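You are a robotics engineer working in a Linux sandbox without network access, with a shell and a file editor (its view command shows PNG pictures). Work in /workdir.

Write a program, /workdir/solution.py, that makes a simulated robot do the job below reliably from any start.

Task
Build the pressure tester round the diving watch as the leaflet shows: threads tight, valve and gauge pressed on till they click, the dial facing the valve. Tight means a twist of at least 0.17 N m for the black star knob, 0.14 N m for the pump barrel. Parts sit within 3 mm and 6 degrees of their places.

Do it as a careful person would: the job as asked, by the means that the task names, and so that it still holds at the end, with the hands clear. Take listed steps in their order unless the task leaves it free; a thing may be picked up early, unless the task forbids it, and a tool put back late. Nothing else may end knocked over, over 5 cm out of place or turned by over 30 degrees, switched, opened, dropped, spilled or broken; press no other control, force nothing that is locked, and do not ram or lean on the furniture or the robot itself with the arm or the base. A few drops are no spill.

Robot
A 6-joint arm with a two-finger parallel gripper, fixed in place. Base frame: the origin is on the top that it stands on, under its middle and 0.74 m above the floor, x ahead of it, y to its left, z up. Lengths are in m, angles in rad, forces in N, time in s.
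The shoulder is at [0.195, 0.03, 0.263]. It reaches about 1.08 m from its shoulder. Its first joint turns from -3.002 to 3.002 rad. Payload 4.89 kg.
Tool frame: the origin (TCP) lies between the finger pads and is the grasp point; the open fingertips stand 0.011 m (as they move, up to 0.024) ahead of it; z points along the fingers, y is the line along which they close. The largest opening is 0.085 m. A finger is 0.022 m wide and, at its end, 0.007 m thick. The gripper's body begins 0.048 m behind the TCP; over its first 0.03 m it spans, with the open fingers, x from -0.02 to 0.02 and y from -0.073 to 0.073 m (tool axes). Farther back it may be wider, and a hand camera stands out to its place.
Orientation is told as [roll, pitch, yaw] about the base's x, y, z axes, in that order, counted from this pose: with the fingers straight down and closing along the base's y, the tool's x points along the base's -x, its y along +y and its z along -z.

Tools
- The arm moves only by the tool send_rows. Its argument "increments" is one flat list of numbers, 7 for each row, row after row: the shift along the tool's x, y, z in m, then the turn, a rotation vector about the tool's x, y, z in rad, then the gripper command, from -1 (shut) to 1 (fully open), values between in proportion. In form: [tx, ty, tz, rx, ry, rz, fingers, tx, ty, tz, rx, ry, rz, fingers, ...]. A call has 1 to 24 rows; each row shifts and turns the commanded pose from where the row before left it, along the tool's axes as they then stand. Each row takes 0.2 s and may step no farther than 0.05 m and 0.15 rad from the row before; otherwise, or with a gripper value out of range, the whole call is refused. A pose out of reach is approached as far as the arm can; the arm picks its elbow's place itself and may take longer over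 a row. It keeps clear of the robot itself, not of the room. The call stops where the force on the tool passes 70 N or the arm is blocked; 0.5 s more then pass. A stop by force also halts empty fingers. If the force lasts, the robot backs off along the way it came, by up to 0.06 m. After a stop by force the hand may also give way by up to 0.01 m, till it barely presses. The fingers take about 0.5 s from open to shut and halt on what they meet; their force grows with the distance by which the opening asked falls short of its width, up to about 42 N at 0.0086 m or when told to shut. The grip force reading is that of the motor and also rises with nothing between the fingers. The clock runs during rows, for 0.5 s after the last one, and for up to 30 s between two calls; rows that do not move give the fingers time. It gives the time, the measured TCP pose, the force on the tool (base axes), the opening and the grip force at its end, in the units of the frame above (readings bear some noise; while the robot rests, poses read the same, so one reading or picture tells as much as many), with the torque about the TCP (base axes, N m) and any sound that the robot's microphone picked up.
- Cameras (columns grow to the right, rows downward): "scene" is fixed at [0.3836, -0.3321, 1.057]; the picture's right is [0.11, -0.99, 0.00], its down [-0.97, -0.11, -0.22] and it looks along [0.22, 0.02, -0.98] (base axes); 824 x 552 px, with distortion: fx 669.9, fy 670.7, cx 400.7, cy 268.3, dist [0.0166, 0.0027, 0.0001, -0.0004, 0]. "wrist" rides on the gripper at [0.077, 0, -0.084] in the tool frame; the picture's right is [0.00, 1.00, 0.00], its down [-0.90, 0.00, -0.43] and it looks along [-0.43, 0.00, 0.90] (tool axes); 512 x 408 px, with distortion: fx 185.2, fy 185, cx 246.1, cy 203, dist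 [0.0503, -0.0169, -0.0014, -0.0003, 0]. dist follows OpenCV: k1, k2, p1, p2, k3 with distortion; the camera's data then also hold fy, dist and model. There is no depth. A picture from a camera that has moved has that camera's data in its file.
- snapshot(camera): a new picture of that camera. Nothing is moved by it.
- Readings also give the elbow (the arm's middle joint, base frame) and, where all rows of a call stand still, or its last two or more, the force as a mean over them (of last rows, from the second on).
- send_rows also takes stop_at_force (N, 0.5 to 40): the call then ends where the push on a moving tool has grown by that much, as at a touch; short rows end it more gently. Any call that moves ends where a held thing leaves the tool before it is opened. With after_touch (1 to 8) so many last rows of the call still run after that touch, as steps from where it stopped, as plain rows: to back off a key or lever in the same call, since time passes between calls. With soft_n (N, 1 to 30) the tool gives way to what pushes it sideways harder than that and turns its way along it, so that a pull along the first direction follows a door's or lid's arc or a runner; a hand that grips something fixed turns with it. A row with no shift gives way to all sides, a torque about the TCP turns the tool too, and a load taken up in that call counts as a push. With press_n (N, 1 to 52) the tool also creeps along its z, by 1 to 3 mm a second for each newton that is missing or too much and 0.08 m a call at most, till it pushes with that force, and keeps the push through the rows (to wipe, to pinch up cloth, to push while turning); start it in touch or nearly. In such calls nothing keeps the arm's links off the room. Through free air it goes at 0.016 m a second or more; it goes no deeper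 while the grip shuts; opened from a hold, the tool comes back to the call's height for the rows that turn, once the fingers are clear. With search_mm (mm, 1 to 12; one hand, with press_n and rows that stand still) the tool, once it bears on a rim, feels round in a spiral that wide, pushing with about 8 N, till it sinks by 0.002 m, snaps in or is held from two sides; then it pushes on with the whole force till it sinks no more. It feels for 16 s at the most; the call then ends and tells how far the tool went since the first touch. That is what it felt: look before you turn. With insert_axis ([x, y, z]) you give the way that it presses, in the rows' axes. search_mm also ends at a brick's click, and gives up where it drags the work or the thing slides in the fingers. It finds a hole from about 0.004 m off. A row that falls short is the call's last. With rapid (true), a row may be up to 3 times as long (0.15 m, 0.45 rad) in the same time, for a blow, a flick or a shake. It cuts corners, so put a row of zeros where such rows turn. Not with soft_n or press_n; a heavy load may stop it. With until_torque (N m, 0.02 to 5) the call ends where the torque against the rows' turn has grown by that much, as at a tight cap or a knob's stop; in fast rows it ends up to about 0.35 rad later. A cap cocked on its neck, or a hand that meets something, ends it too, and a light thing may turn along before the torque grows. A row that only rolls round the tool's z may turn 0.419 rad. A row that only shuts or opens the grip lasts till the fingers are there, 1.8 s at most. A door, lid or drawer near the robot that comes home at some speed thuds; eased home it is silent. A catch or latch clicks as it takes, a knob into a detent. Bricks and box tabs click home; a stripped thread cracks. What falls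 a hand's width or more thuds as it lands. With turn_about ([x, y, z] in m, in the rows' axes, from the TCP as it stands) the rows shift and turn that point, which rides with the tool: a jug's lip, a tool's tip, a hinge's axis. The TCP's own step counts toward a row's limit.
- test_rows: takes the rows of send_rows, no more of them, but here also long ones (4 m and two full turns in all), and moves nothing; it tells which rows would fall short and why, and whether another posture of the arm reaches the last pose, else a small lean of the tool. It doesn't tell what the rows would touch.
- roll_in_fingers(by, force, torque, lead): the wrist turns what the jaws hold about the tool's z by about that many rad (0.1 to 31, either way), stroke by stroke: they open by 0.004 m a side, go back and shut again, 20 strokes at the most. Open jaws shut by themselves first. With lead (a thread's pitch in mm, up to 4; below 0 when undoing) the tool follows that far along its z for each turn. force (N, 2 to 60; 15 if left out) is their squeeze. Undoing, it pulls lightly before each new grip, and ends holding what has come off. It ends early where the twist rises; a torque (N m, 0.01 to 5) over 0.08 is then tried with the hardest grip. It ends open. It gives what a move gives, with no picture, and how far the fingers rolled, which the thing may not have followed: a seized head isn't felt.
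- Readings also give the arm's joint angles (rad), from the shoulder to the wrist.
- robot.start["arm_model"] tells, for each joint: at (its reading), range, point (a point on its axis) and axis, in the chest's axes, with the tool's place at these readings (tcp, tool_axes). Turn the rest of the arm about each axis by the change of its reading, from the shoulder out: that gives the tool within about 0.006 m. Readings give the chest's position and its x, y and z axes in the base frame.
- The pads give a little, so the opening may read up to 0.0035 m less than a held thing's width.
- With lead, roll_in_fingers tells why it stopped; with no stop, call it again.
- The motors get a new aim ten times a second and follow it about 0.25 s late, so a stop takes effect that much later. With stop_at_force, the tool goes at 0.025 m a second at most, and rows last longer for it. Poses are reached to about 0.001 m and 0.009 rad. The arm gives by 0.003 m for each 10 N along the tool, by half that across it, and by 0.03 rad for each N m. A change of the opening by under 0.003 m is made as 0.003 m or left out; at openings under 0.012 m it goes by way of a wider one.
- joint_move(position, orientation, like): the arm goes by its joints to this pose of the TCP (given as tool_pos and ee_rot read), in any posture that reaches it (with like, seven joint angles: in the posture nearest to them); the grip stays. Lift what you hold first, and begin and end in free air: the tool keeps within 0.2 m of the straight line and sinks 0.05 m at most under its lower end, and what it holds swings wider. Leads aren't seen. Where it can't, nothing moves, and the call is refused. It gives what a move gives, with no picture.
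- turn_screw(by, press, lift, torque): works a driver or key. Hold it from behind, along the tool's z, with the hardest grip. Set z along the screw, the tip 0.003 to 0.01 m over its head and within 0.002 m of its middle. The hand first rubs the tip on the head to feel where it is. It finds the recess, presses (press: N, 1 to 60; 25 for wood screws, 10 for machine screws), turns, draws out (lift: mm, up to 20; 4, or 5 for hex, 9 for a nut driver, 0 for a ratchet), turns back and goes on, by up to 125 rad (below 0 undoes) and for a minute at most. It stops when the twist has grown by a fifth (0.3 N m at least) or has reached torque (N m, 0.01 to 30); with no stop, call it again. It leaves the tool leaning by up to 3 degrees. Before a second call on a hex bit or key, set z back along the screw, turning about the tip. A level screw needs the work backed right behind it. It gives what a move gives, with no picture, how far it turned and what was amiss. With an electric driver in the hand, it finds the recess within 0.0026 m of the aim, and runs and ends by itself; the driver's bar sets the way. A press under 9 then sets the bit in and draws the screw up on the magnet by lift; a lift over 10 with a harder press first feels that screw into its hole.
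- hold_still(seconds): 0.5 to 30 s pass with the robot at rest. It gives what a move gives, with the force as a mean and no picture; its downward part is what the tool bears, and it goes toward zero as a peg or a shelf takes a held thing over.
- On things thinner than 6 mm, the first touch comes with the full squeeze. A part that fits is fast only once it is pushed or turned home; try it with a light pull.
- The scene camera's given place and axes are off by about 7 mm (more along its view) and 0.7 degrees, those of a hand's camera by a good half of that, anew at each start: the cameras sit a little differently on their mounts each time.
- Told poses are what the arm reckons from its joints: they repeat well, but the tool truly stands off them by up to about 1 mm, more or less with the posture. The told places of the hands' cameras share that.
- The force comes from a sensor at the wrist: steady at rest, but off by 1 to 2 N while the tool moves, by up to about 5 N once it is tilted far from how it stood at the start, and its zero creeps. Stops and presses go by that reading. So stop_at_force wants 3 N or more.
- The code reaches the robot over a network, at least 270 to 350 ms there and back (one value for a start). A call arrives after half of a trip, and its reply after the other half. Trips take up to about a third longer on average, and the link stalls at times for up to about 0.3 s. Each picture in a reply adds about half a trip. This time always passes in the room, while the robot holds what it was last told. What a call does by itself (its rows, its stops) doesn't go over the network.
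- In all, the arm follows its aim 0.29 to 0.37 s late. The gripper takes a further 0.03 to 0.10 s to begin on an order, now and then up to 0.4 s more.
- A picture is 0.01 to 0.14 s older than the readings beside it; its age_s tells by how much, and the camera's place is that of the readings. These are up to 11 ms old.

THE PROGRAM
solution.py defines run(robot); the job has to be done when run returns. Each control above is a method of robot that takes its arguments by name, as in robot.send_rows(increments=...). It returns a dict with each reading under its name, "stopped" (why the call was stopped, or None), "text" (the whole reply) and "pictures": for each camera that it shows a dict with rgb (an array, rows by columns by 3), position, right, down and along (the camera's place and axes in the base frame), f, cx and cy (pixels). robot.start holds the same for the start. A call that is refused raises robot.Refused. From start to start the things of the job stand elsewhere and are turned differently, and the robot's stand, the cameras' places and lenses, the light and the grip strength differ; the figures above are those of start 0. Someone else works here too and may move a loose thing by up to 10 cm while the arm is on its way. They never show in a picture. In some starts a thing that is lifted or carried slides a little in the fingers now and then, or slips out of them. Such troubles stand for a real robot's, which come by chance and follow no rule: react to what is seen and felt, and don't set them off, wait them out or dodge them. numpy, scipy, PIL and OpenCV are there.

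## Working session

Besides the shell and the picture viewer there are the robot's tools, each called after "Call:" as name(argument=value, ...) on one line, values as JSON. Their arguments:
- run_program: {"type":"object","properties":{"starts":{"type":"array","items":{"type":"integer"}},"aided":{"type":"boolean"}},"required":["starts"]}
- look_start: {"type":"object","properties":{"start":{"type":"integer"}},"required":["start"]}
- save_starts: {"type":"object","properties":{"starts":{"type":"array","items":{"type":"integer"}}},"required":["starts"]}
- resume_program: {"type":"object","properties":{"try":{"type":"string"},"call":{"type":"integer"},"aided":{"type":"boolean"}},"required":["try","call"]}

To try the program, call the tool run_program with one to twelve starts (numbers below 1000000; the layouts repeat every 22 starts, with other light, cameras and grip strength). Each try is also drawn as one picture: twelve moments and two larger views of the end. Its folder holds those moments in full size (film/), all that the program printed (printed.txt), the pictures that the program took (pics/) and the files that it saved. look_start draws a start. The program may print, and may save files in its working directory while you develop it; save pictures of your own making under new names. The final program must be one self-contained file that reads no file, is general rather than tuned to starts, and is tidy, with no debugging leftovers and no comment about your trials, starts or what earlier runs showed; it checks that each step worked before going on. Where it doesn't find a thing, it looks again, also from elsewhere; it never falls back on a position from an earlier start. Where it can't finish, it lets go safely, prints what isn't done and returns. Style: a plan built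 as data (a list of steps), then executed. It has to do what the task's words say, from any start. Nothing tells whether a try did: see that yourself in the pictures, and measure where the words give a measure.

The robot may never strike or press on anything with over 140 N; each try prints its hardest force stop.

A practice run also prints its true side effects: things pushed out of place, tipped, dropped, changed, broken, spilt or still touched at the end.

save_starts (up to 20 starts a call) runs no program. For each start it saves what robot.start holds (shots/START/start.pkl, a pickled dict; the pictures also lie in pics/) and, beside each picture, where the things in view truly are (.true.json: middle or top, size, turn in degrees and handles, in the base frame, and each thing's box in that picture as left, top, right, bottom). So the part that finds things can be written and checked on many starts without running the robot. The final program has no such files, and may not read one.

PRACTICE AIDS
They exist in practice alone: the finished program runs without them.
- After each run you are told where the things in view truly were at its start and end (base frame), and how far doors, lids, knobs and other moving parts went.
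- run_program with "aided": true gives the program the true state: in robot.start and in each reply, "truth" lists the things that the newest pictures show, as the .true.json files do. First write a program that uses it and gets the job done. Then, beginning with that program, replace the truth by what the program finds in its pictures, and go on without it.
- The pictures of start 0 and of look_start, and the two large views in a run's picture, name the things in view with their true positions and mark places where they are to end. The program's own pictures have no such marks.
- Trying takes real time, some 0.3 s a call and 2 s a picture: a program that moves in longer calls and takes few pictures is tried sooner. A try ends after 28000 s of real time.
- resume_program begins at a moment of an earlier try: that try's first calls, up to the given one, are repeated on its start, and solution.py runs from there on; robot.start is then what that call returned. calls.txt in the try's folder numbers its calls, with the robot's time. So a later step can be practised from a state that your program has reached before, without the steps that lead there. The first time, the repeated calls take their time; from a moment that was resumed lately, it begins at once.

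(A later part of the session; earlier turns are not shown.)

Call:
run_program(starts=[0,1,2,3,4,5,6,7,8,9,10], aided=true)

```text
start 0: the program ran to its end; ended at 56 s after 30 calls; force stops 0; side effects: none; picture: runs/009_start0/film.png
truly, at the start (base frame, m): tester base middle [0.546, -0.339, 0.067], turned 45.0 degrees; black seal ring middle [0.303, -0.106, 0.019], turned -40.0 degrees; watch stand middle [0.613, 0.009, 0.02], turned 136.0 degrees; diving watch middle [0.48, 0.058, 0.013], turned 119.0 degrees; clear cylinder middle [0.314, -0.003, 0.045], turned -163.0 degrees; orange lip seal middle [0.427, -0.162, 0.014], turned 136.0 degrees; chamber lid middle [0.702, -0.534, 0.021], turned 82.0 degrees; pump plunger middle [0.757, -0.131, 0.045], turned -133.0 degrees; black star knob middle [0.728, -0.092, 0.008], turned 130.0 degrees; black star knob middle [0.63, -0.222, 0.008], turned -35.0 degrees; black star knob middle [0.494, -0.247, 0.008], turned -135.0 degrees; pressure gauge middle [0.761, -0.296, 0.018], turned -129.0 degrees; red bleed valve middle [0.833, -0.298, 0.015], turned 51.0 degrees; pump barrel middle [0.795, -0.487, 0.021], turned -31.0 degrees
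truly, at the end (base frame, m): tester base middle [0.546, -0.339, 0.067], turned 45.0 degrees; black seal ring middle [0.303, -0.106, 0.019], turned -40.0 degrees; watch stand middle [0.613, 0.009, 0.02], turned 136.0 degrees; diving watch middle [0.48, 0.058, 0.013], turned 119.0 degrees; clear cylinder middle [0.314, -0.003, 0.045], turned -163.0 degrees; orange lip seal middle [0.427, -0.162, 0.014], turned 136.0 degrees; chamber lid middle [0.702, -0.534, 0.021], turned 82.0 degrees; pump plunger middle [0.757, -0.131, 0.045], turned -133.0 degrees; black star knob middle [0.728, -0.092, 0.008], turned 130.0 degrees; black star knob middle [0.63, -0.222, 0.008], turned -35.0 degrees; black star knob middle [0.494, -0.247, 0.008], turned -135.0 degrees; pressure gauge middle [0.761, -0.296, 0.018], turned -129.0 degrees; red bleed valve middle [0.833, -0.298, 0.015], turned 51.0 degrees; pump barrel middle [0.795, -0.487, 0.021], turned -31.0 degrees; seal board middle [0.405, -0.068, 0.01], turned -40.0 degrees; knob board middle [0.672, -0.148, 0.004], turned -45.0 degrees

start 1: the program ran to its end; ended at 54 s after 30 calls; force stops 0; side effects: none; picture: runs/009_start1/film.png
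truly, at the start (base frame, m): tester base middle [0.237, -0.58, 0.067], turned -90.0 degrees; black seal ring middle [0.21, -0.301, 0.019], turned -90.0 degrees; watch stand middle [0.325, -0.383, 0.028], turned 115.0 degrees; diving watch middle [0.301, -0.215, 0.007], turned -76.0 degrees; clear cylinder middle [0.456, -0.315, 0.046], turned 140.0 degrees; orange lip seal middle [0.356, -0.573, 0.014], turned 26.0 degrees; chamber lid middle [0.225, -0.862, 0.025], turned 72.0 degrees; pump plunger middle [0.476, -0.914, 0.045], turned 141.0 degrees; black star knob middle [0.45, -0.535, 0.008], turned 27.0 degrees; black star knob middle [0.453, -0.622, 0.008], turned 60.0 degrees; black star knob middle [0.111, -0.606, 0.008], turned -80.0 degrees; pressure gauge middle [0.155, -0.757, 0.016], turned 170.0 degrees; red bleed valve middle [0.477, -0.846, 0.007], turned 160.0 degrees; pump barrel middle [0.263, -0.76, 0.021], turned 59.0 degrees; knob board middle [0.37, -0.58, 0.004], turned -90.0 degrees; pressure tester leaflet middle [0.587, -0.588, 0.133], turned -90.0 degrees
truly, at the end (base frame, m): tester base middle [0.237, -0.58, 0.067], turned -90.0 degrees; black seal ring middle [0.21, -0.301, 0.019], turned -90.0 degrees; watch stand middle [0.325, -0.383, 0.028], turned 115.0 degrees; diving watch middle [0.301, -0.215, 0.007], turned -76.0 degrees; clear cylinder middle [0.456, -0.315, 0.046], turned 140.0 degrees; orange lip seal middle [0.356, -0.573, 0.014], turned 26.0 degrees; chamber lid middle [0.225, -0.862, 0.025], turned 72.0 degrees; pump plunger middle [0.476, -0.914, 0.045], turned 141.0 degrees; black star knob middle [0.45, -0.535, 0.008], turned 27.0 degrees; black star knob middle [0.453, -0.622, 0.008], turned 60.0 degrees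; black star knob middle [0.111, -0.606, 0.008], turned -80.0 degrees; pressure gauge middle [0.155, -0.757, 0.016], turned 170.0 degrees; red bleed valve middle [0.477, -0.846, 0.007], turned 160.0 degrees; pump barrel middle [0.263, -0.76, 0.021], turned 59.0 degrees; seal board middle [0.305, -0.356, 0.01], turned -90.0 degrees; knob board middle [0.37, -0.58, 0.004], turned -90.0 degrees

start 2: the program ran to its end; ended at 60 s after 32 calls; force stops 0; side effects: none; picture: runs/009_start2/film.png
truly, at the start (base frame, m): tester base middle [0.518, -0.301, 0.067], turned -69.0 degrees; black seal ring middle [0.336, -0.03, 0.019], turned -50.0 degrees; watch stand middle [0.684, -0.123, 0.028], turned 83.0 degrees; diving watch middle [0.389, 0.053, 0.017], turned 123.0 degrees; clear cylinder middle [0.644, -0.207, 0.044], turned 96.0 degrees; orange lip seal middle [0.378, -0.139, 0.014], turned 163.0 degrees; chamber lid middle [0.678, -0.417, 0.032], turned -42.0 degrees; pump plunger middle [0.923, -0.264, 0.045], turned -23.0 degrees; black star knob middle [0.597, -0.129, 0.012], turned -86.0 degrees; black star knob middle [0.753, -0.137, 0.008], turned 45.0 degrees; black star knob middle [0.64, -0.061, 0.011], turned 91.0 degrees; pressure gauge middle [0.811, -0.325, 0.018], turned 91.0 degrees; red bleed valve middle [0.998, -0.296, 0.007], turned -118.0 degrees; pump barrel middle [0.858, -0.357, 0.021], turned -17.0 degrees; seal board middle [0.444, -0.011, 0.01], turned -50.0 degrees
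truly, at the end (base frame, m): tester base middle [0.518, -0.301, 0.067], turned -69.0 degrees; black seal ring middle [0.336, -0.03, 0.019], turned -50.0 degrees; watch stand middle [0.684, -0.123, 0.028], turned 83.0 degrees; diving watch middle [0.389, 0.053, 0.017], turned 123.0 degrees; clear cylinder middle [0.644, -0.207, 0.044], turned 96.0 degrees; orange lip seal middle [0.378, -0.139, 0.014], turned 163.0 degrees; chamber lid middle [0.678, -0.417, 0.032], turned -42.0 degrees; pump plunger middle [0.923, -0.264, 0.045], turned -23.0 degrees; black star knob middle [0.597, -0.129, 0.012], turned -86.0 degrees; black star knob middle [0.753, -0.137, 0.008], turned 45.0 degrees; black star knob middle [0.64, -0.061, 0.011], turned 91.0 degrees; pressure gauge middle [0.811, -0.325, 0.018], turned 91.0 degrees; red bleed valve middle [0.998, -0.296, 0.007], turned -118.0 degrees; pump barrel middle [0.858, -0.357, 0.021], turned -17.0 degrees; seal board middle [0.444, -0.011, 0.01], turned -50.0 degrees; knob board middle [0.672, -0.149, 0.004], turned -45.0 degrees

start 3: the program ran to its end; ended at 57 s after 31 calls; force stops 0; side effects: none; picture: runs/009_start3/film.png
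truly, at the start (base frame, m): tester base middle [0.244, -0.589, 0.067], turned -89.0 degrees; black seal ring middle [0.21, -0.301, 0.019], turned -90.0 degrees; watch stand middle [0.437, -0.334, 0.028], turned 30.0 degrees; diving watch middle [0.308, -0.229, 0.007], turned -50.0 degrees; clear cylinder middle [0.439, -0.439, 0.046], turned 2.0 degrees; orange lip seal middle [0.246, -0.383, 0.014], turned 75.0 degrees; chamber lid middle [0.116, -0.729, 0.017], turned 89.0 degrees; pump plunger middle [0.373, -0.697, 0.045], turned 84.0 degrees; black star knob middle [0.455, -0.642, 0.008], turned 26.0 degrees; black star knob middle [0.421, -0.573, 0.008], turned 145.0 degrees; black star knob middle [0.413, -0.497, 0.008], turned -137.0 degrees; pressure gauge middle [0.385, -0.645, 0.018], turned -149.0 degrees; red bleed valve middle [0.413, -0.918, 0.007], turned -105.0 degrees; pump barrel middle [0.418, -0.874, 0.02], turned 101.0 degrees
truly, at the end (base frame, m): tester base middle [0.244, -0.589, 0.067], turned -89.0 degrees; black seal ring middle [0.21, -0.301, 0.019], turned -90.0 degrees; watch stand middle [0.437, -0.334, 0.028], turned 30.0 degrees; diving watch middle [0.308, -0.229, 0.007], turned -50.0 degrees; clear cylinder middle [0.439, -0.439, 0.046], turned 2.0 degrees; orange lip seal middle [0.246, -0.383, 0.014], turned 75.0 degrees; chamber lid middle [0.116, -0.729, 0.017], turned 89.0 degrees; pump plunger middle [0.373, -0.697, 0.045], turned 84.0 degrees; black star knob middle [0.455, -0.642, 0.008], turned 26.0 degrees; black star knob middle [0.421, -0.573, 0.008], turned 145.0 degrees; black star knob middle [0.413, -0.497, 0.008], turned -137.0 degrees; pressure gauge middle [0.385, -0.645, 0.018], turned -149.0 degrees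; red bleed valve middle [0.413, -0.918, 0.007], turned -105.0 degrees; pump barrel middle [0.418, -0.874, 0.02], turned 101.0 degrees; seal board middle [0.305, -0.356, 0.01], turned -90.0 degrees; knob board middle [0.37, -0.58, 0.004], turned -90.0 degrees

start 4: the program ran to its end; ended at 56 s after 30 calls; force stops 0; side effects: none; picture: runs/009_start4/film.png
truly, at the start (base frame, m): tester base middle [0.243, 0.578, 0.067], turned 45.0 degrees; black seal ring middle [0.095, 0.315, 0.019], turned 58.0 degrees; watch stand middle [-0.065, 0.346, 0.012], turned -25.0 degrees; diving watch middle [0.108, 0.6, 0.015], turned -91.0 degrees; clear cylinder middle [0.039, 0.506, 0.048], turned -89.0 degrees; orange lip seal middle [0.37, 0.515, 0.006], turned -130.0 degrees; chamber lid middle [0.311, 0.831, 0.025], turned -65.0 degrees; pump plunger middle [0.324, 0.973, 0.045], turned -154.0 degrees; black star knob middle [0.323, 0.417, 0.008], turned -44.0 degrees; black star knob middle [0.155, 0.672, 0.016], turned 130.0 degrees; black star knob middle [0.061, 0.693, 0.008], turned -39.0 degrees; pressure gauge middle [0.419, 0.614, 0.01], turned -164.0 degrees; red bleed valve middle [0.153, 0.778, 0.007], turned -69.0 degrees; pump barrel middle [0.546, 0.6, 0.013], turned -74.0 degrees; seal board middle [0.045, 0.412, 0.01], turned 58.0 degrees; knob board middle [0.128, 0.658, 0.004], turned 46.0 degrees
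truly, at the end (base frame, m): tester base middle [0.243, 0.578, 0.067], turned 45.0 degrees; black seal ring middle [0.095, 0.315, 0.019], turned 58.0 degrees; watch stand middle [-0.065, 0.346, 0.012], turned -25.0 degrees; diving watch middle [0.108, 0.6, 0.015], turned -91.0 degrees; clear cylinder middle [0.039, 0.506, 0.048], turned -89.0 degrees; orange lip seal middle [0.37, 0.515, 0.006], turned -130.0 degrees; chamber lid middle [0.311, 0.831, 0.025], turned -65.0 degrees; pump plunger middle [0.324, 0.973, 0.045], turned -154.0 degrees; black star knob middle [0.323, 0.417, 0.008], turned -44.0 degrees; black star knob middle [0.155, 0.672, 0.016], turned 130.0 degrees; black star knob middle [0.061, 0.693, 0.008], turned -39.0 degrees; pressure gauge middle [0.419, 0.614, 0.01], turned -164.0 degrees; red bleed valve middle [0.153, 0.778, 0.007], turned -69.0 degrees; pump barrel middle [0.546, 0.6, 0.013], turned -74.0 degrees; seal board middle [0.045, 0.412, 0.01], turned 58.0 degrees; knob board middle [0.128, 0.658, 0.004], turned 46.0 degrees

start 5: the program ran to its end; ended at 60 s after 34 calls; force stops 0; side effects: none; picture: runs/009_start5/film.png
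truly, at the start (base frame, m): tester base middle [0.237, -0.48, 0.067], turned -90.0 degrees; black seal ring middle [0.226, -0.151, 0.019], turned -92.0 degrees; watch stand middle [0.437, -0.285, 0.028], turned -14.0 degrees; diving watch middle [0.355, -0.32, 0.011], turned 24.0 degrees; clear cylinder middle [0.438, -0.167, 0.048], turned 46.0 degrees; orange lip seal middle [0.086, -0.314, 0.006], turned 38.0 degrees; chamber lid middle [0.316, -0.742, 0.029], turned -4.0 degrees; pump plunger middle [0.406, -0.676, 0.053], turned -11.0 degrees; black star knob middle [0.046, -0.538, 0.008], turned 83.0 degrees; black star knob middle [0.132, -0.577, 0.008], turned 57.0 degrees; black star knob middle [0.439, -0.585, 0.008], turned 71.0 degrees; pressure gauge middle [0.103, -0.473, 0.01], turned 105.0 degrees; red bleed valve middle [0.331, -0.819, 0.013], turned -53.0 degrees; pump barrel middle [0.343, -0.633, 0.019], turned 36.0 degrees; pressure tester leaflet middle [0.58, -0.461, 0.133], turned -89.0 degrees; seal board middle [0.319, -0.21, 0.01], turned -92.0 degrees
truly, at the end (base frame, m): tester base middle [0.237, -0.48, 0.067], turned -90.0 degrees; black seal ring middle [0.226, -0.151, 0.019], turned -92.0 degrees; watch stand middle [0.437, -0.285, 0.028], turned -14.0 degrees; diving watch middle [0.355, -0.32, 0.011], turned 24.0 degrees; clear cylinder middle [0.438, -0.167, 0.048], turned 46.0 degrees; orange lip seal middle [0.086, -0.314, 0.006], turned 38.0 degrees; chamber lid middle [0.316, -0.742, 0.029], turned -4.0 degrees; pump plunger middle [0.406, -0.676, 0.053], turned -11.0 degrees; black star knob middle [0.046, -0.538, 0.008], turned 83.0 degrees; black star knob middle [0.132, -0.577, 0.008], turned 57.0 degrees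; black star knob middle [0.439, -0.585, 0.008], turned 71.0 degrees; pressure gauge middle [0.103, -0.473, 0.01], turned 105.0 degrees; red bleed valve middle [0.331, -0.819, 0.013], turned -53.0 degrees; pump barrel middle [0.343, -0.633, 0.019], turned 36.0 degrees; seal board middle [0.319, -0.21, 0.01], turned -92.0 degrees; knob board middle [0.37, -0.48, 0.004], turned -90.0 degrees

start 6: the program ran to its end; ended at 53 s after 28 calls; force stops 0; side effects: none; picture: runs/009_start6/film.png
truly, at the start (base frame, m): tester base middle [0.139, -0.562, 0.067], turned -167.0 degrees; black seal ring middle [0.126, -0.294, 0.019], turned -83.0 degrees; watch stand middle [0.317, -0.279, 0.028], turned -67.0 degrees; diving watch middle [0.326, -0.497, 0.009], turned -168.0 degrees; clear cylinder middle [0.341, -0.416, 0.048], turned -97.0 degrees; orange lip seal middle [0.146, -0.424, 0.014], turned 31.0 degrees; chamber lid middle [0.285, -0.771, 0.032], turned -85.0 degrees; pump plunger middle [0.293, -0.877, 0.053], turned 156.0 degrees; black star knob middle [0.428, -0.585, 0.008], turned 87.0 degrees; black star knob middle [0.389, -0.516, 0.016], turned 127.0 degrees; black star knob middle [0.291, -0.61, 0.008], turned -81.0 degrees; pressure gauge middle [0.424, -0.683, 0.013], turned -3.0 degrees; red bleed valve middle [0.472, -0.799, 0.007], turned -33.0 degrees; pump barrel middle [0.156, -0.682, 0.012], turned 90.0 degrees; seal board middle [0.227, -0.337, 0.01], turned -83.0 degrees; knob board middle [0.37, -0.58, 0.004], turned -90.0 degrees
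truly, at the end (base frame, m): tester base middle [0.139, -0.562, 0.067], turned -167.0 degrees; black seal ring middle [0.126, -0.294, 0.019], turned -83.0 degrees; watch stand middle [0.317, -0.279, 0.028], turned -67.0 degrees; diving watch middle [0.326, -0.497, 0.009], turned -168.0 degrees; clear cylinder middle [0.341, -0.416, 0.048], turned -97.0 degrees; orange lip seal middle [0.146, -0.424, 0.014], turned 31.0 degrees; chamber lid middle [0.285, -0.771, 0.032], turned -85.0 degrees; pump plunger middle [0.293, -0.877, 0.053], turned 156.0 degrees; black star knob middle [0.428, -0.585, 0.008], turned 87.0 degrees; black star knob middle [0.389, -0.516, 0.016], turned 127.0 degrees; black star knob middle [0.291, -0.61, 0.008], turned -81.0 degrees; pressure gauge middle [0.424, -0.683, 0.013], turned -3.0 degrees; red bleed valve middle [0.472, -0.799, 0.007], turned -33.0 degrees; pump barrel middle [0.156, -0.682, 0.012], turned 90.0 degrees; seal board middle [0.227, -0.337, 0.01], turned -83.0 degrees; knob board middle [0.37, -0.58, 0.004], turned -90.0 degrees
survey no clear way for the arm

start 7: the program ran to its end; ended at 57 s after 30 calls; force stops 0; side effects: none; picture: runs/009_start7/film.png
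truly, at the start (base frame, m): tester base middle [0.578, -0.243, 0.067], turned -45.0 degrees; black seal ring middle [0.305, -0.082, 0.019], turned -32.0 degrees; watch stand middle [0.615, -0.047, 0.02], turned -147.0 degrees; diving watch middle [0.345, -0.171, 0.012], turned 25.0 degrees; clear cylinder middle [0.49, 0.02, 0.048], turned -32.0 degrees; orange lip seal middle [0.408, 0.091, 0.014], turned 68.0 degrees; chamber lid middle [0.775, -0.281, 0.033], turned -159.0 degrees; pump plunger middle [0.919, -0.27, 0.045], turned 130.0 degrees; black star knob middle [0.664, -0.149, 0.016], turned 9.0 degrees; black star knob middle [0.79, -0.158, 0.008], turned 176.0 degrees; black star knob middle [0.499, -0.32, 0.008], turned -60.0 degrees; pressure gauge middle [0.693, -0.085, 0.01], turned 73.0 degrees; red bleed valve middle [0.634, -0.199, 0.007], turned -126.0 degrees; pump barrel middle [0.563, -0.424, 0.013], turned -180.0 degrees; seal board middle [0.403, -0.031, 0.01], turned -32.0 degrees; pressure tester leaflet middle [0.821, 0.0, 0.133], turned -45.0 degrees
truly, at the end (base frame, m): tester base middle [0.578, -0.243, 0.067], turned -45.0 degrees; black seal ring middle [0.305, -0.082, 0.019], turned -32.0 degrees; watch stand middle [0.615, -0.047, 0.02], turned -147.0 degrees; diving watch middle [0.345, -0.171, 0.012], turned 25.0 degrees; clear cylinder middle [0.49, 0.02, 0.048], turned -32.0 degrees; orange lip seal middle [0.408, 0.091, 0.014], turned 68.0 degrees; chamber lid middle [0.775, -0.281, 0.033], turned -159.0 degrees; pump plunger middle [0.919, -0.27, 0.045], turned 130.0 degrees; black star knob middle [0.664, -0.149, 0.016], turned 9.0 degrees; black star knob middle [0.79, -0.158, 0.008], turned 176.0 degrees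; black star knob middle [0.499, -0.32, 0.008], turned -60.0 degrees; pressure gauge middle [0.693, -0.085, 0.01], turned 73.0 degrees; red bleed valve middle [0.634, -0.199, 0.007], turned -126.0 degrees; pump barrel middle [0.563, -0.424, 0.013], turned -180.0 degrees; seal board middle [0.403, -0.031, 0.01], turned -32.0 degrees; knob board middle [0.659, -0.151, 0.004], turned -47.0 degrees

start 8: the program ran to its end; ended at 60 s after 32 calls; force stops 0; side effects: none; picture: runs/009_start8/film.png
truly, at the start (base frame, m): tester base middle [0.536, -0.287, 0.067], turned -159.0 degrees; black seal ring middle [0.294, -0.014, 0.019], turned -70.0 degrees; watch stand middle [0.453, 0.023, 0.028], turned 84.0 degrees; diving watch middle [0.413, 0.089, 0.01], turned -40.0 degrees; clear cylinder middle [0.503, -0.045, 0.048], turned -70.0 degrees; orange lip seal middle [0.406, -0.069, 0.014], turned -147.0 degrees; chamber lid middle [0.761, -0.504, 0.024], turned 46.0 degrees; pump plunger middle [0.651, -0.457, 0.053], turned -31.0 degrees; black star knob middle [0.587, -0.103, 0.011], turned 67.0 degrees; black star knob middle [0.683, -0.093, 0.012], turned 149.0 degrees; black star knob middle [0.662, -0.16, 0.016], turned -86.0 degrees; pressure gauge middle [0.807, -0.335, 0.043], turned 33.0 degrees; red bleed valve middle [0.627, -0.406, 0.015], turned -50.0 degrees; pump barrel middle [0.805, -0.272, 0.019], turned -29.0 degrees
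truly, at the end (base frame, m): tester base middle [0.536, -0.287, 0.067], turned -159.0 degrees; black seal ring middle [0.294, -0.014, 0.019], turned -70.0 degrees; watch stand middle [0.453, 0.023, 0.028], turned 84.0 degrees; diving watch middle [0.413, 0.089, 0.01], turned -40.0 degrees; clear cylinder middle [0.503, -0.045, 0.048], turned -70.0 degrees; orange lip seal middle [0.406, -0.069, 0.014], turned -147.0 degrees; chamber lid middle [0.761, -0.504, 0.024], turned 46.0 degrees; pump plunger middle [0.651, -0.457, 0.053], turned -31.0 degrees; black star knob middle [0.587, -0.103, 0.011], turned 67.0 degrees; black star knob middle [0.683, -0.093, 0.012], turned 149.0 degrees; black star knob middle [0.662, -0.16, 0.016], turned -86.0 degrees; pressure gauge middle [0.807, -0.335, 0.043], turned 33.0 degrees; red bleed valve middle [0.627, -0.406, 0.015], turned -50.0 degrees; pump barrel middle [0.805, -0.272, 0.019], turned -29.0 degrees; seal board middle [0.402, -0.033, 0.01], turned -70.0 degrees; knob board middle [0.674, -0.15, 0.004], turned -35.0 degrees

start 9: the program ran to its end; ended at 50 s after 26 calls; force stops 0; side effects: none; picture: runs/009_start9/film.png
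truly, at the start (base frame, m): tester base middle [0.782, 0.241, 0.067], turned 0.0 degrees; black seal ring middle [0.501, 0.21, 0.019], turned 0.0 degrees; watch stand middle [0.434, 0.398, 0.02], turned 133.0 degrees; diving watch middle [0.427, 0.251, 0.007], turned -74.0 degrees; clear cylinder middle [0.572, 0.415, 0.048], turned -31.0 degrees; orange lip seal middle [0.654, 0.084, 0.006], turned -180.0 degrees; chamber lid middle [1.065, 0.167, 0.024], turned -85.0 degrees; pump plunger middle [0.923, 0.276, 0.053], turned 21.0 degrees; black star knob middle [0.819, 0.11, 0.008], turned -71.0 degrees; black star knob middle [0.736, 0.435, 0.008], turned 175.0 degrees; black star knob middle [0.688, 0.435, 0.008], turned 97.0 degrees; pressure gauge middle [0.811, 0.046, 0.01], turned 103.0 degrees; red bleed valve middle [0.797, 0.33, 0.011], turned -120.0 degrees; pump barrel middle [1.029, 0.343, 0.021], turned 72.0 degrees; wiring chart middle [0.005, 0.449, 0.133], turned 0.0 degrees
truly, at the end (base frame, m): tester base middle [0.782, 0.241, 0.067], turned 0.0 degrees; black seal ring middle [0.501, 0.21, 0.019], turned 0.0 degrees; watch stand middle [0.434, 0.398, 0.02], turned 133.0 degrees; diving watch middle [0.427, 0.251, 0.007], turned -74.0 degrees; clear cylinder middle [0.572, 0.415, 0.048], turned -31.0 degrees; orange lip seal middle [0.654, 0.084, 0.006], turned -180.0 degrees; chamber lid middle [1.065, 0.167, 0.024], turned -85.0 degrees; pump plunger middle [0.923, 0.276, 0.053], turned 21.0 degrees; black star knob middle [0.819, 0.11, 0.008], turned -71.0 degrees; black star knob middle [0.736, 0.435, 0.008], turned 175.0 degrees; black star knob middle [0.688, 0.435, 0.008], turned 97.0 degrees; pressure gauge middle [0.811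, 0.046, 0.01], turned 103.0 degrees; red bleed valve middle [0.797, 0.33, 0.011], turned -120.0 degrees; pump barrel middle [1.029, 0.343, 0.021], turned 72.0 degrees; seal board middle [0.556, 0.305, 0.01], turned 0.0 degrees; knob board middle [0.78, 0.37, 0.004], turned 0.0 degrees

start 10: the program ran to its end; ended at 61 s after 34 calls; force stops 0; side effects: none; picture: runs/009_start10/film.png
truly, at the start (base frame, m): tester base middle [0.237, -0.48, 0.067], turned -90.0 degrees; black seal ring middle [0.21, -0.201, 0.019], turned -90.0 degrees; watch stand middle [0.073, -0.322, 0.02], turned 176.0 degrees; diving watch middle [0.348, -0.321, 0.015], turned -55.0 degrees; clear cylinder middle [0.416, -0.1, 0.04], turned -144.0 degrees; orange lip seal middle [0.262, -0.33, 0.014], turned 128.0 degrees; chamber lid middle [0.219, -0.778, 0.025], turned -134.0 degrees; pump plunger middle [0.378, -0.784, 0.053], turned 5.0 degrees; black star knob middle [0.31, -0.509, 0.012], turned -99.0 degrees; black star knob middle [0.358, -0.408, 0.016], turned 115.0 degrees; black star knob middle [0.13, -0.401, 0.008], turned 165.0 degrees; pressure gauge middle [0.422, -0.579, 0.01], turned 114.0 degrees; red bleed valve middle [0.437, -0.723, 0.015], turned 117.0 degrees; pump barrel middle [0.415, -0.497, 0.017], turned -80.0 degrees; pressure tester leaflet middle [0.581, -0.48, 0.133], turned -90.0 degrees; seal board middle [0.305, -0.256, 0.01], turned -90.0 degrees
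truly, at the end (base frame, m): tester base middle [0.237, -0.48, 0.067], turned -90.0 degrees; black seal ring middle [0.21, -0.201, 0.019], turned -90.0 degrees; watch stand middle [0.073, -0.322, 0.02], turned 176.0 degrees; diving watch middle [0.348, -0.321, 0.015], turned -55.0 degrees; clear cylinder middle [0.416, -0.1, 0.04], turned -144.0 degrees; orange lip seal middle [0.262, -0.33, 0.014], turned 128.0 degrees; chamber lid middle [0.219, -0.778, 0.025], turned -134.0 degrees; pump plunger middle [0.378, -0.784, 0.053], turned 5.0 degrees; black star knob middle [0.31, -0.509, 0.012], turned -99.0 degrees; black star knob middle [0.358, -0.408, 0.016], turned 115.0 degrees; black star knob middle [0.13, -0.401, 0.008], turned 165.0 degrees; pressure gauge middle [0.422, -0.579, 0.01], turned 114.0 degrees; red bleed valve middle [0.437, -0.723, 0.015], turned 117.0 degrees; pump barrel middle [0.415, -0.497, 0.017], turned -80.0 degrees; seal board middle [0.305, -0.256, 0.01], turned -90.0 degrees; knob board middle [0.356, -0.493, 0.004], turned -88.0 degrees
```

```bash
cd /workdir && ls -la . src exp runs | head -120 && cat build.py
```

```text
.:
total 104
drwxr-xr-x  9 agent agent  4096 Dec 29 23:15 .
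drwxr-xr-x 22 root  root   4096 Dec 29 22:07 ..
-rw-r--r--  1 agent agent   250 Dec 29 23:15 build.py
drwxr-xr-x  2 agent agent  4096 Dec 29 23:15 exp
-rw-r--r--  1 agent agent 26737 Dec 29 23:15 lib.py
-rw-r--r--  1 agent agent   233 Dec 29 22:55 mont.py
drwxr-xr-x  2 agent agent  4096 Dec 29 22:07 pics
drwxr-xr-x 26 agent agent  4096 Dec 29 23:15 runs
drwxr-xr-x 42 agent agent  4096 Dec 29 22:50 shots
-rw-r--r--  1 agent agent 28486 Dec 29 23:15 solution.py
drwxr-xr-x  2 agent agent  4096 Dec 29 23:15 src
drwxr-xr-x  3 agent agent  4096 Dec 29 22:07 start0
drwxr-xr-x  2 agent agent  4096 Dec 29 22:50 v

exp:
total 36
drwxr-xr-x 2 agent agent 4096 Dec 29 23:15 .
drwxr-xr-x 9 agent agent 4096 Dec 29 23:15 ..
-rw-r--r-- 1 agent agent 1747 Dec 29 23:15 collect.py
-rw-r--r-- 1 agent agent 2271 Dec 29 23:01 head.py
-rw-r--r-- 1 agent agent 1469 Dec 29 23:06 kin.py
-rw-r--r-- 1 agent agent 1270 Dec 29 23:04 plane.py
-rw-r--r-- 1 agent agent  388 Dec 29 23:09 reach.py
-rw-r--r-- 1 agent agent 2406 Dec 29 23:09 reach2.py
-rw-r--r-- 1 agent agent 2432 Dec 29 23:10 reach3.py

runs:
total 104
drwxr-xr-x 26 agent agent 4096 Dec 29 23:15 .
drwxr-xr-x  9 agent agent 4096 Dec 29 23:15 ..
drwxr-xr-x  3 agent agent 4096 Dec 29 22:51 003_start12
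drwxr-xr-x  4 agent agent 4096 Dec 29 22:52 004_start12
drwxr-xr-x  4 agent agent 4096 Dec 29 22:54 005_start12
drwxr-xr-x  4 agent agent 4096 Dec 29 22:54 005_start20
drwxr-xr-x  4 agent agent 4096 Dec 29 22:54 005_start4
drwxr-xr-x  4 agent agent 4096 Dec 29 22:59 006_start12
drwxr-xr-x  4 agent agent 4096 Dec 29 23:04 007_start36
drwxr-xr-x  4 agent agent 4096 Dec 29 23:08 008_start1
drwxr-xr-x  4 agent agent 4096 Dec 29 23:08 008_start10
drwxr-xr-x  4 agent agent 4096 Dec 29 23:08 008_start12
drwxr-xr-x  4 agent agent 4096 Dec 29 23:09 008_start34
drwxr-xr-x  4 agent agent 4096 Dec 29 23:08 008_start5
drwxr-xr-x  4 agent agent 4096 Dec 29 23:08 008_start56
drwxr-xr-x  4 agent agent 4096 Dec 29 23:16 009_start0
drwxr-xr-x  4 agent agent 4096 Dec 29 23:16 009_start1
drwxr-xr-x  4 agent agent 4096 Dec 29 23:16 009_start10
drwxr-xr-x  4 agent agent 4096 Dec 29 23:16 009_start2
drwxr-xr-x  4 agent agent 4096 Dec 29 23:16 009_start3
drwxr-xr-x  4 agent agent 4096 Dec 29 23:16 009_start4
drwxr-xr-x  4 agent agent 4096 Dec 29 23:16 009_start5
drwxr-xr-x  4 agent agent 4096 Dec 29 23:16 009_start6
drwxr-xr-x  4 agent agent 4096 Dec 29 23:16 009_start7
drwxr-xr-x  4 agent agent 4096 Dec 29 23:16 009_start8
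drwxr-xr-x  4 agent agent 4096 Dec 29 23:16 009_start9

src:
total 40
drwxr-xr-x 2 agent agent 4096 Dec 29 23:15 .
drwxr-xr-x 9 agent agent 4096 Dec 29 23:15 ..
-rw-r--r-- 1 agent agent 3003 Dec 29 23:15 00_head.py
-rw-r--r-- 1 agent agent 9336 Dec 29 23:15 10_solid.py
-rw-r--r-- 1 agent agent 6971 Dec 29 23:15 20_robot.py
-rw-r--r-- 1 agent agent 7421 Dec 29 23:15 25_arm.py
import glob,sys
src='\n\n'.join(open(f).read().rstrip('\n')+'\n' for f in sorted(glob.glob('/workdir/src/*.py')))
open('/workdir/lib.py','w').write(src)
open('/workdir/solution.py','w').write(src+''.join('\n\n'+open(f).read() for f in sys.argv[1:]))
```

```bash
cd /workdir && cat src/00_head.py src/10_solid.py
```

```text
"""Builds the pressure tester round the diving watch, in the leaflet's order.

Every thing is modelled as a union of tubes and boxes. The same models serve to find the things in
the pictures, to choose grips and to keep the hand clear. Lengths are in m, but the tables of shapes
are in mm. Poses are 4 x 4 matrices in the robot's base frame.
"""
import heapq
import itertools
from dataclasses import dataclass, field
from functools import lru_cache

import cv2
import numpy as np
from scipy import ndimage
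from scipy.spatial.transform import Rotation

MM = 0.001
DEG = np.pi / 180
X, Y, Z = np.eye(3)


class Trouble(Exception):
    """Something did not go as planned; the step may be tried again."""


# ---------------------------------------------------------------- poses

def frame(rotation=np.eye(3), position=(0, 0, 0)):
    rotation, position = np.asarray(rotation, float), np.asarray(position, float)
    pose = np.zeros(np.broadcast_shapes(rotation.shape[:-2], position.shape[:-1]) + (4, 4))
    pose[..., :3, :3], pose[..., :3, 3], pose[..., 3, 3] = rotation, position, 1
    return pose


def shift(position):
    return frame(position=position)


def turn(axis, angle):
    vector = np.asarray(angle, float)[..., None] * np.asarray(axis, float)
    return frame(Rotation.from_rotvec(vector.reshape(-1, 3)).as_matrix().reshape(vector.shape + (3,)))


def inverse(pose):
    rotation = np.swapaxes(pose[..., :3, :3], -1, -2)
    return frame(rotation, -(rotation @ pose[..., :3, 3:])[..., 0])


def apply(pose, points):
    return points @ np.swapaxes(pose[..., :3, :3], -1, -2) + pose[..., None, :3, 3]


def spot(pose, point):
    return pose[..., :3, :3] @ np.asarray(point, float) + pose[..., :3, 3]


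def to_step(pose):
    """A pose as six numbers: its shift and its rotation vector."""
    return np.concatenate([pose[..., :3, 3], Rotation.from_matrix(pose[..., :3, :3]).as_rotvec()], -1)


def from_step(step):
    return frame(Rotation.from_rotvec(step[..., 3:]).as_matrix(), step[..., :3])


def norm(vectors):
    return np.linalg.norm(vectors, axis=-1)


def unit(vectors):
    return vectors / np.maximum(norm(vectors), 1e-12)[..., None]


def angle_between(a, b):
    return np.arccos(np.clip((unit(a) * unit(b)).sum(-1), -1, 1))


def swing(a, b):
    """The least turn that takes direction a to direction b."""
    axis = np.cross(a, b)
    return turn(unit(axis) if norm(axis) > 1e-9 else X, angle_between(a, b))


def heading(pose):
    return np.arctan2(pose[1, 0], pose[0, 0])


def wrap(angle, period=2 * np.pi):
    return (angle + period / 2) % period - period / 2


def round_about(count):
    return np.arange(count) * 2 * np.pi / count


def along(start, end, count):
    """Poses on the straight way from start to end, both included."""
    share = np.linspace(0, 1, count)[:, None]
    turned = Rotation.from_rotvec(share * to_step(inverse(start) @ end)[3:]).as_matrix()
    return frame(start[:3, :3] @ turned, start[:3, 3] + share * (end[:3, 3] - start[:3, 3]))
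# ---------------------------------------------------------------- solids

NOTHING = -1
MAT, WOOD, BLUE, BLACK, METAL, BRASS, RED, ORANGE, GLASS, DIAL, STEEL, WHITE = range(12)


class Solid:
    """A union of boxes (half sizes) and tubes (outer radius, inner radius, half height)."""

    def __init__(self, poses=np.zeros((0, 4, 4)), sizes=np.zeros((0, 3)), boxes=(), colours=()):
        self.poses, self.sizes = np.asarray(poses, float), np.asarray(sizes, float)
        self.boxes, self.colours = np.asarray(boxes, bool), np.asarray(colours, int)
        self.cache = {}

    def __len__(self):
        return len(self.boxes)

    def __add__(self, other):
        return union([self, other])

    def __getitem__(self, which):
        return Solid(self.poses[which], self.sizes[which], self.boxes[which], self.colours[which])

    def at(self, pose):
        return Solid(pose @ self.poses, self.sizes, self.boxes, self.colours)

    def bounds(self):
        """The lower and upper corners of an upright box round each piece."""
        axes = np.abs(self.poses[:, :3, :3])
        of_box = (axes @ self.sizes[..., None])[..., 0]
        of_tube = axes[..., 2] * self.sizes[:, 2:] + np.sqrt(np.abs(1 - axes[..., 2] ** 2)) * self.sizes[:, :1]
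        half = np.where(self.boxes[:, None], of_box, of_tube)
        return self.poses[:, :3, 3] - half, self.poses[:, :3, 3] + half

    def within(self, low, high):
        lows, highs = self.bounds()
        return self[np.all((lows < high) & (highs > low), 1)]

    def distance(self, points, cap):
        """The distance of each point from the solid, negative inside it and no more than cap."""
        flat = points.reshape(-1, 3)
        result = np.full(len(flat), float(cap))
        if not len(flat):
            return result.reshape(points.shape[:-1])
        x, y, z = np.ascontiguousarray(flat.T)
        near = self.within(np.array([x.min(), y.min(), z.min()]) - cap, np.array([x.max(), y.max(), z.max()]) + cap)
        lows, highs = near.bounds()
        for pose, size, is_box, low, high in zip(near.poses, near.sizes, near.boxes, lows - cap, highs + cap):
            index = np.flatnonzero((z < high[2]) & (x > low[0]) & (x < high[0]) & (y > low[1]) & (y < high[1]))
            local = np.abs(pose[:3, :3].T @ (flat[index] - pose[:3, 3]).T)
            if is_box:
                beyond = local - size[:, None]
            else:
                radius = np.hypot(local[0], local[1])
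                across = np.maximum(radius - size[0], size[1] - radius) if size[1] else radius - size[0]
                beyond = np.stack([across, local[2] - size[2]])
            gap = np.sqrt((np.maximum(beyond, 0) ** 2).sum(0)) + np.minimum(beyond.max(0), 0)
            result[index] = np.minimum(result[index], gap)
        return result.reshape(points.shape[:-1])

    def cast(self, origin, rays):
        """For rays from an origin: how far each goes till it meets a piece, and which piece that is."""
        origin = np.broadcast_to(origin, rays.shape).reshape(-1, 3).T.astype(np.float32)
        flat = rays.reshape(-1, 3).T.astype(np.float32)
        depth, piece = np.full(flat.shape[1], np.inf, np.float32), np.full(flat.shape[1], NOTHING)
        back = inverse(self.poses).astype(np.float32)
        with np.errstate(all="ignore"):
            for number, (pose, size, is_box) in enumerate(zip(back, self.sizes.astype(np.float32), self.boxes)):
                start, way = pose[:3, :3] @ origin + pose[:3, 3:], pose[:3, :3] @ flat
                slabs = slice(0, 3) if is_box else slice(2, 3)
                middle, half = -start[slabs] / way[slabs], np.abs(size[slabs, None] / way[slabs])
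                enter, leave = (middle - half).max(0), (middle + half).min(0)
                if not is_box:
                    square = way[0] ** 2 + way[1] ** 2
                    middle = -(start[0] * way[0] + start[1] * way[1]) / square
                    miss = (start[0] * way[1] - start[1] * way[0]) ** 2 / square
                    half = np.sqrt((size[0] ** 2 - miss) / square)
                    enter, leave = np.maximum(enter, middle - half), np.minimum(leave, middle + half)
                    if size[1]:
                        half = np.sqrt((size[1] ** 2 - miss) / square)
                        enter = np.where(np.abs(enter - middle) < half, middle + half, enter)
                hit = (enter < leave) & (enter > 0) & (enter < depth)
                depth[hit], piece[hit] = enter[hit], number
        return depth.reshape(rays.shape[:-1]), piece.reshape(rays.shape[:-1])

    def colour_of(self, piece):
        return np.append(self.colours, NOTHING)[piece]

    def edges(self, spacing):
        """Points on the pieces' sharp edges, with the edges' directions and the pieces' numbers."""
        if ("edges", spacing) not in self.cache:
            found = []
            for number, (pose, size, is_box) in enumerate(zip(self.poses, self.sizes, self.boxes)):
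                lines = []
                if is_box:
                    for axis, a, b in itertools.product(range(3), (-1, 1), (-1, 1)):
                        share = spread(size[axis], spacing)
                        points = np.roll(np.stack([share, a + 0 * share, b + 0 * share], 1), axis, 1) * size
                        lines.append((points, np.tile(np.eye(3)[axis], (len(share), 1))))
                else:
                    for radius, side in itertools.product(size[:2][size[:2] > 0], (-1, 1)):
                        angle = round_about(max(8, int(2 * np.pi * radius / spacing)))
                        out = np.stack([np.cos(angle), np.sin(angle), 0 * angle], 1)
                        lines.append((out * radius + Z * side * size[2], np.cross(Z, out)))
                found += [(apply(pose, points), way @ pose[:3, :3].T, np.full(len(way), number)) for points, way in lines]
            self.cache["edges", spacing] = [np.concatenate(column) for column in zip(*found)]
        return self.cache["edges", spacing]

    def outline(self, eye, spacing):
        """The sharp edges, and the lines along which the tubes' walls turn away from the eye."""
        found = [self.edges(spacing)]
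        for number in np.flatnonzero(~self.boxes):
            pose, size = self.poses[number], self.sizes[number]
            local = pose[:3, :3].T @ (eye - pose[:3, 3])
            if np.hypot(*local[:2]) > 1.2 * size[0]:
                share = spread(size[2], spacing)[:, None]
                for side in (-1, 1):
                    angle = np.arctan2(local[1], local[0]) + side * np.arccos(size[0] / np.hypot(*local[:2]))
                    points = size[0] * np.array([np.cos(angle), np.sin(angle), 0]) + share * size[2] * Z
                    found.append((apply(pose, points), np.tile(pose[:3, 2], (len(share), 1)), np.full(len(share), number)))
        return [np.concatenate(column) for column in zip(*found)]

    def skin(self, spacing):
        """Points all over the solid's surface, its corners among them."""
        if ("skin", spacing) not in self.cache:
            found = []
            for pose, size, is_box in zip(self.poses, self.sizes, self.boxes):
                grids = [np.linspace(-half, half, int(np.ceil(2 * half / spacing)) + 1) for half in size]
                if is_box:
                    points = np.stack(np.meshgrid(*grids), -1).reshape(-1, 3)
                    points = points[np.any(np.abs(points) > size - 1e-9, 1)]
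                else:
                    radii = np.linspace(size[1], size[0], int(np.ceil((size[0] - size[1]) / spacing)) + 1)
                    rings = [(r, z) for r in radii for z in grids[2] if r == size[0] or abs(z) > size[2] - 1e-9]
                    points = np.array([(r * np.cos(a), r * np.sin(a), z) for r, z in rings
                                       for a in round_about(max(8, int(2 * np.pi * r / spacing)) if r else 1)])
                found.append(apply(pose, points))
            points = np.concatenate(found)
            self.cache["skin", spacing] = points[self.distance(points, MM) > -0.5 * MM]
        return self.cache["skin", spacing]


def spread(half, spacing):
    count = max(1, int(round(2 * half / spacing)))
    return (np.arange(count) + 0.5) / count * 2 - 1


def union(solids):
    solids = [Solid()] + list(solids)
    return Solid(*[np.concatenate([getattr(s, name) for s in solids]) for name in ("poses", "sizes", "boxes", "colours")])


def tube(colour, radius, low, high, bore=0.0, x=0.0, y=0.0):
    return Solid([shift(np.array([x, y, (low + high) / 2]) * MM)], [np.array([radius, bore, (high - low) / 2]) * MM],
                 [False], [colour])


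def block(colour, xs, ys, zs):
    spans = np.array([xs, ys, zs]) * MM
    return Solid([shift(spans.mean(1))], [np.abs(spans[:, 1] - spans[:, 0]) / 2], [True], [colour])


def bar(colour, start, end, across, width, thickness):
    """A box from start to end; its width lies along the direction across."""
    start, end = np.array(start, float), np.array(end, float)
    way, length = unit(end - start), norm(end - start)
    pose = frame(np.stack([across, np.cross(way, across), way], 1), start * MM)
    return block(colour, (-width / 2, width / 2), (-thickness / 2, thickness / 2), (0, length)).at(pose)


def copies(solid, angles):
    return union(solid.at(turn(Z, angle)) for angle in angles)
```

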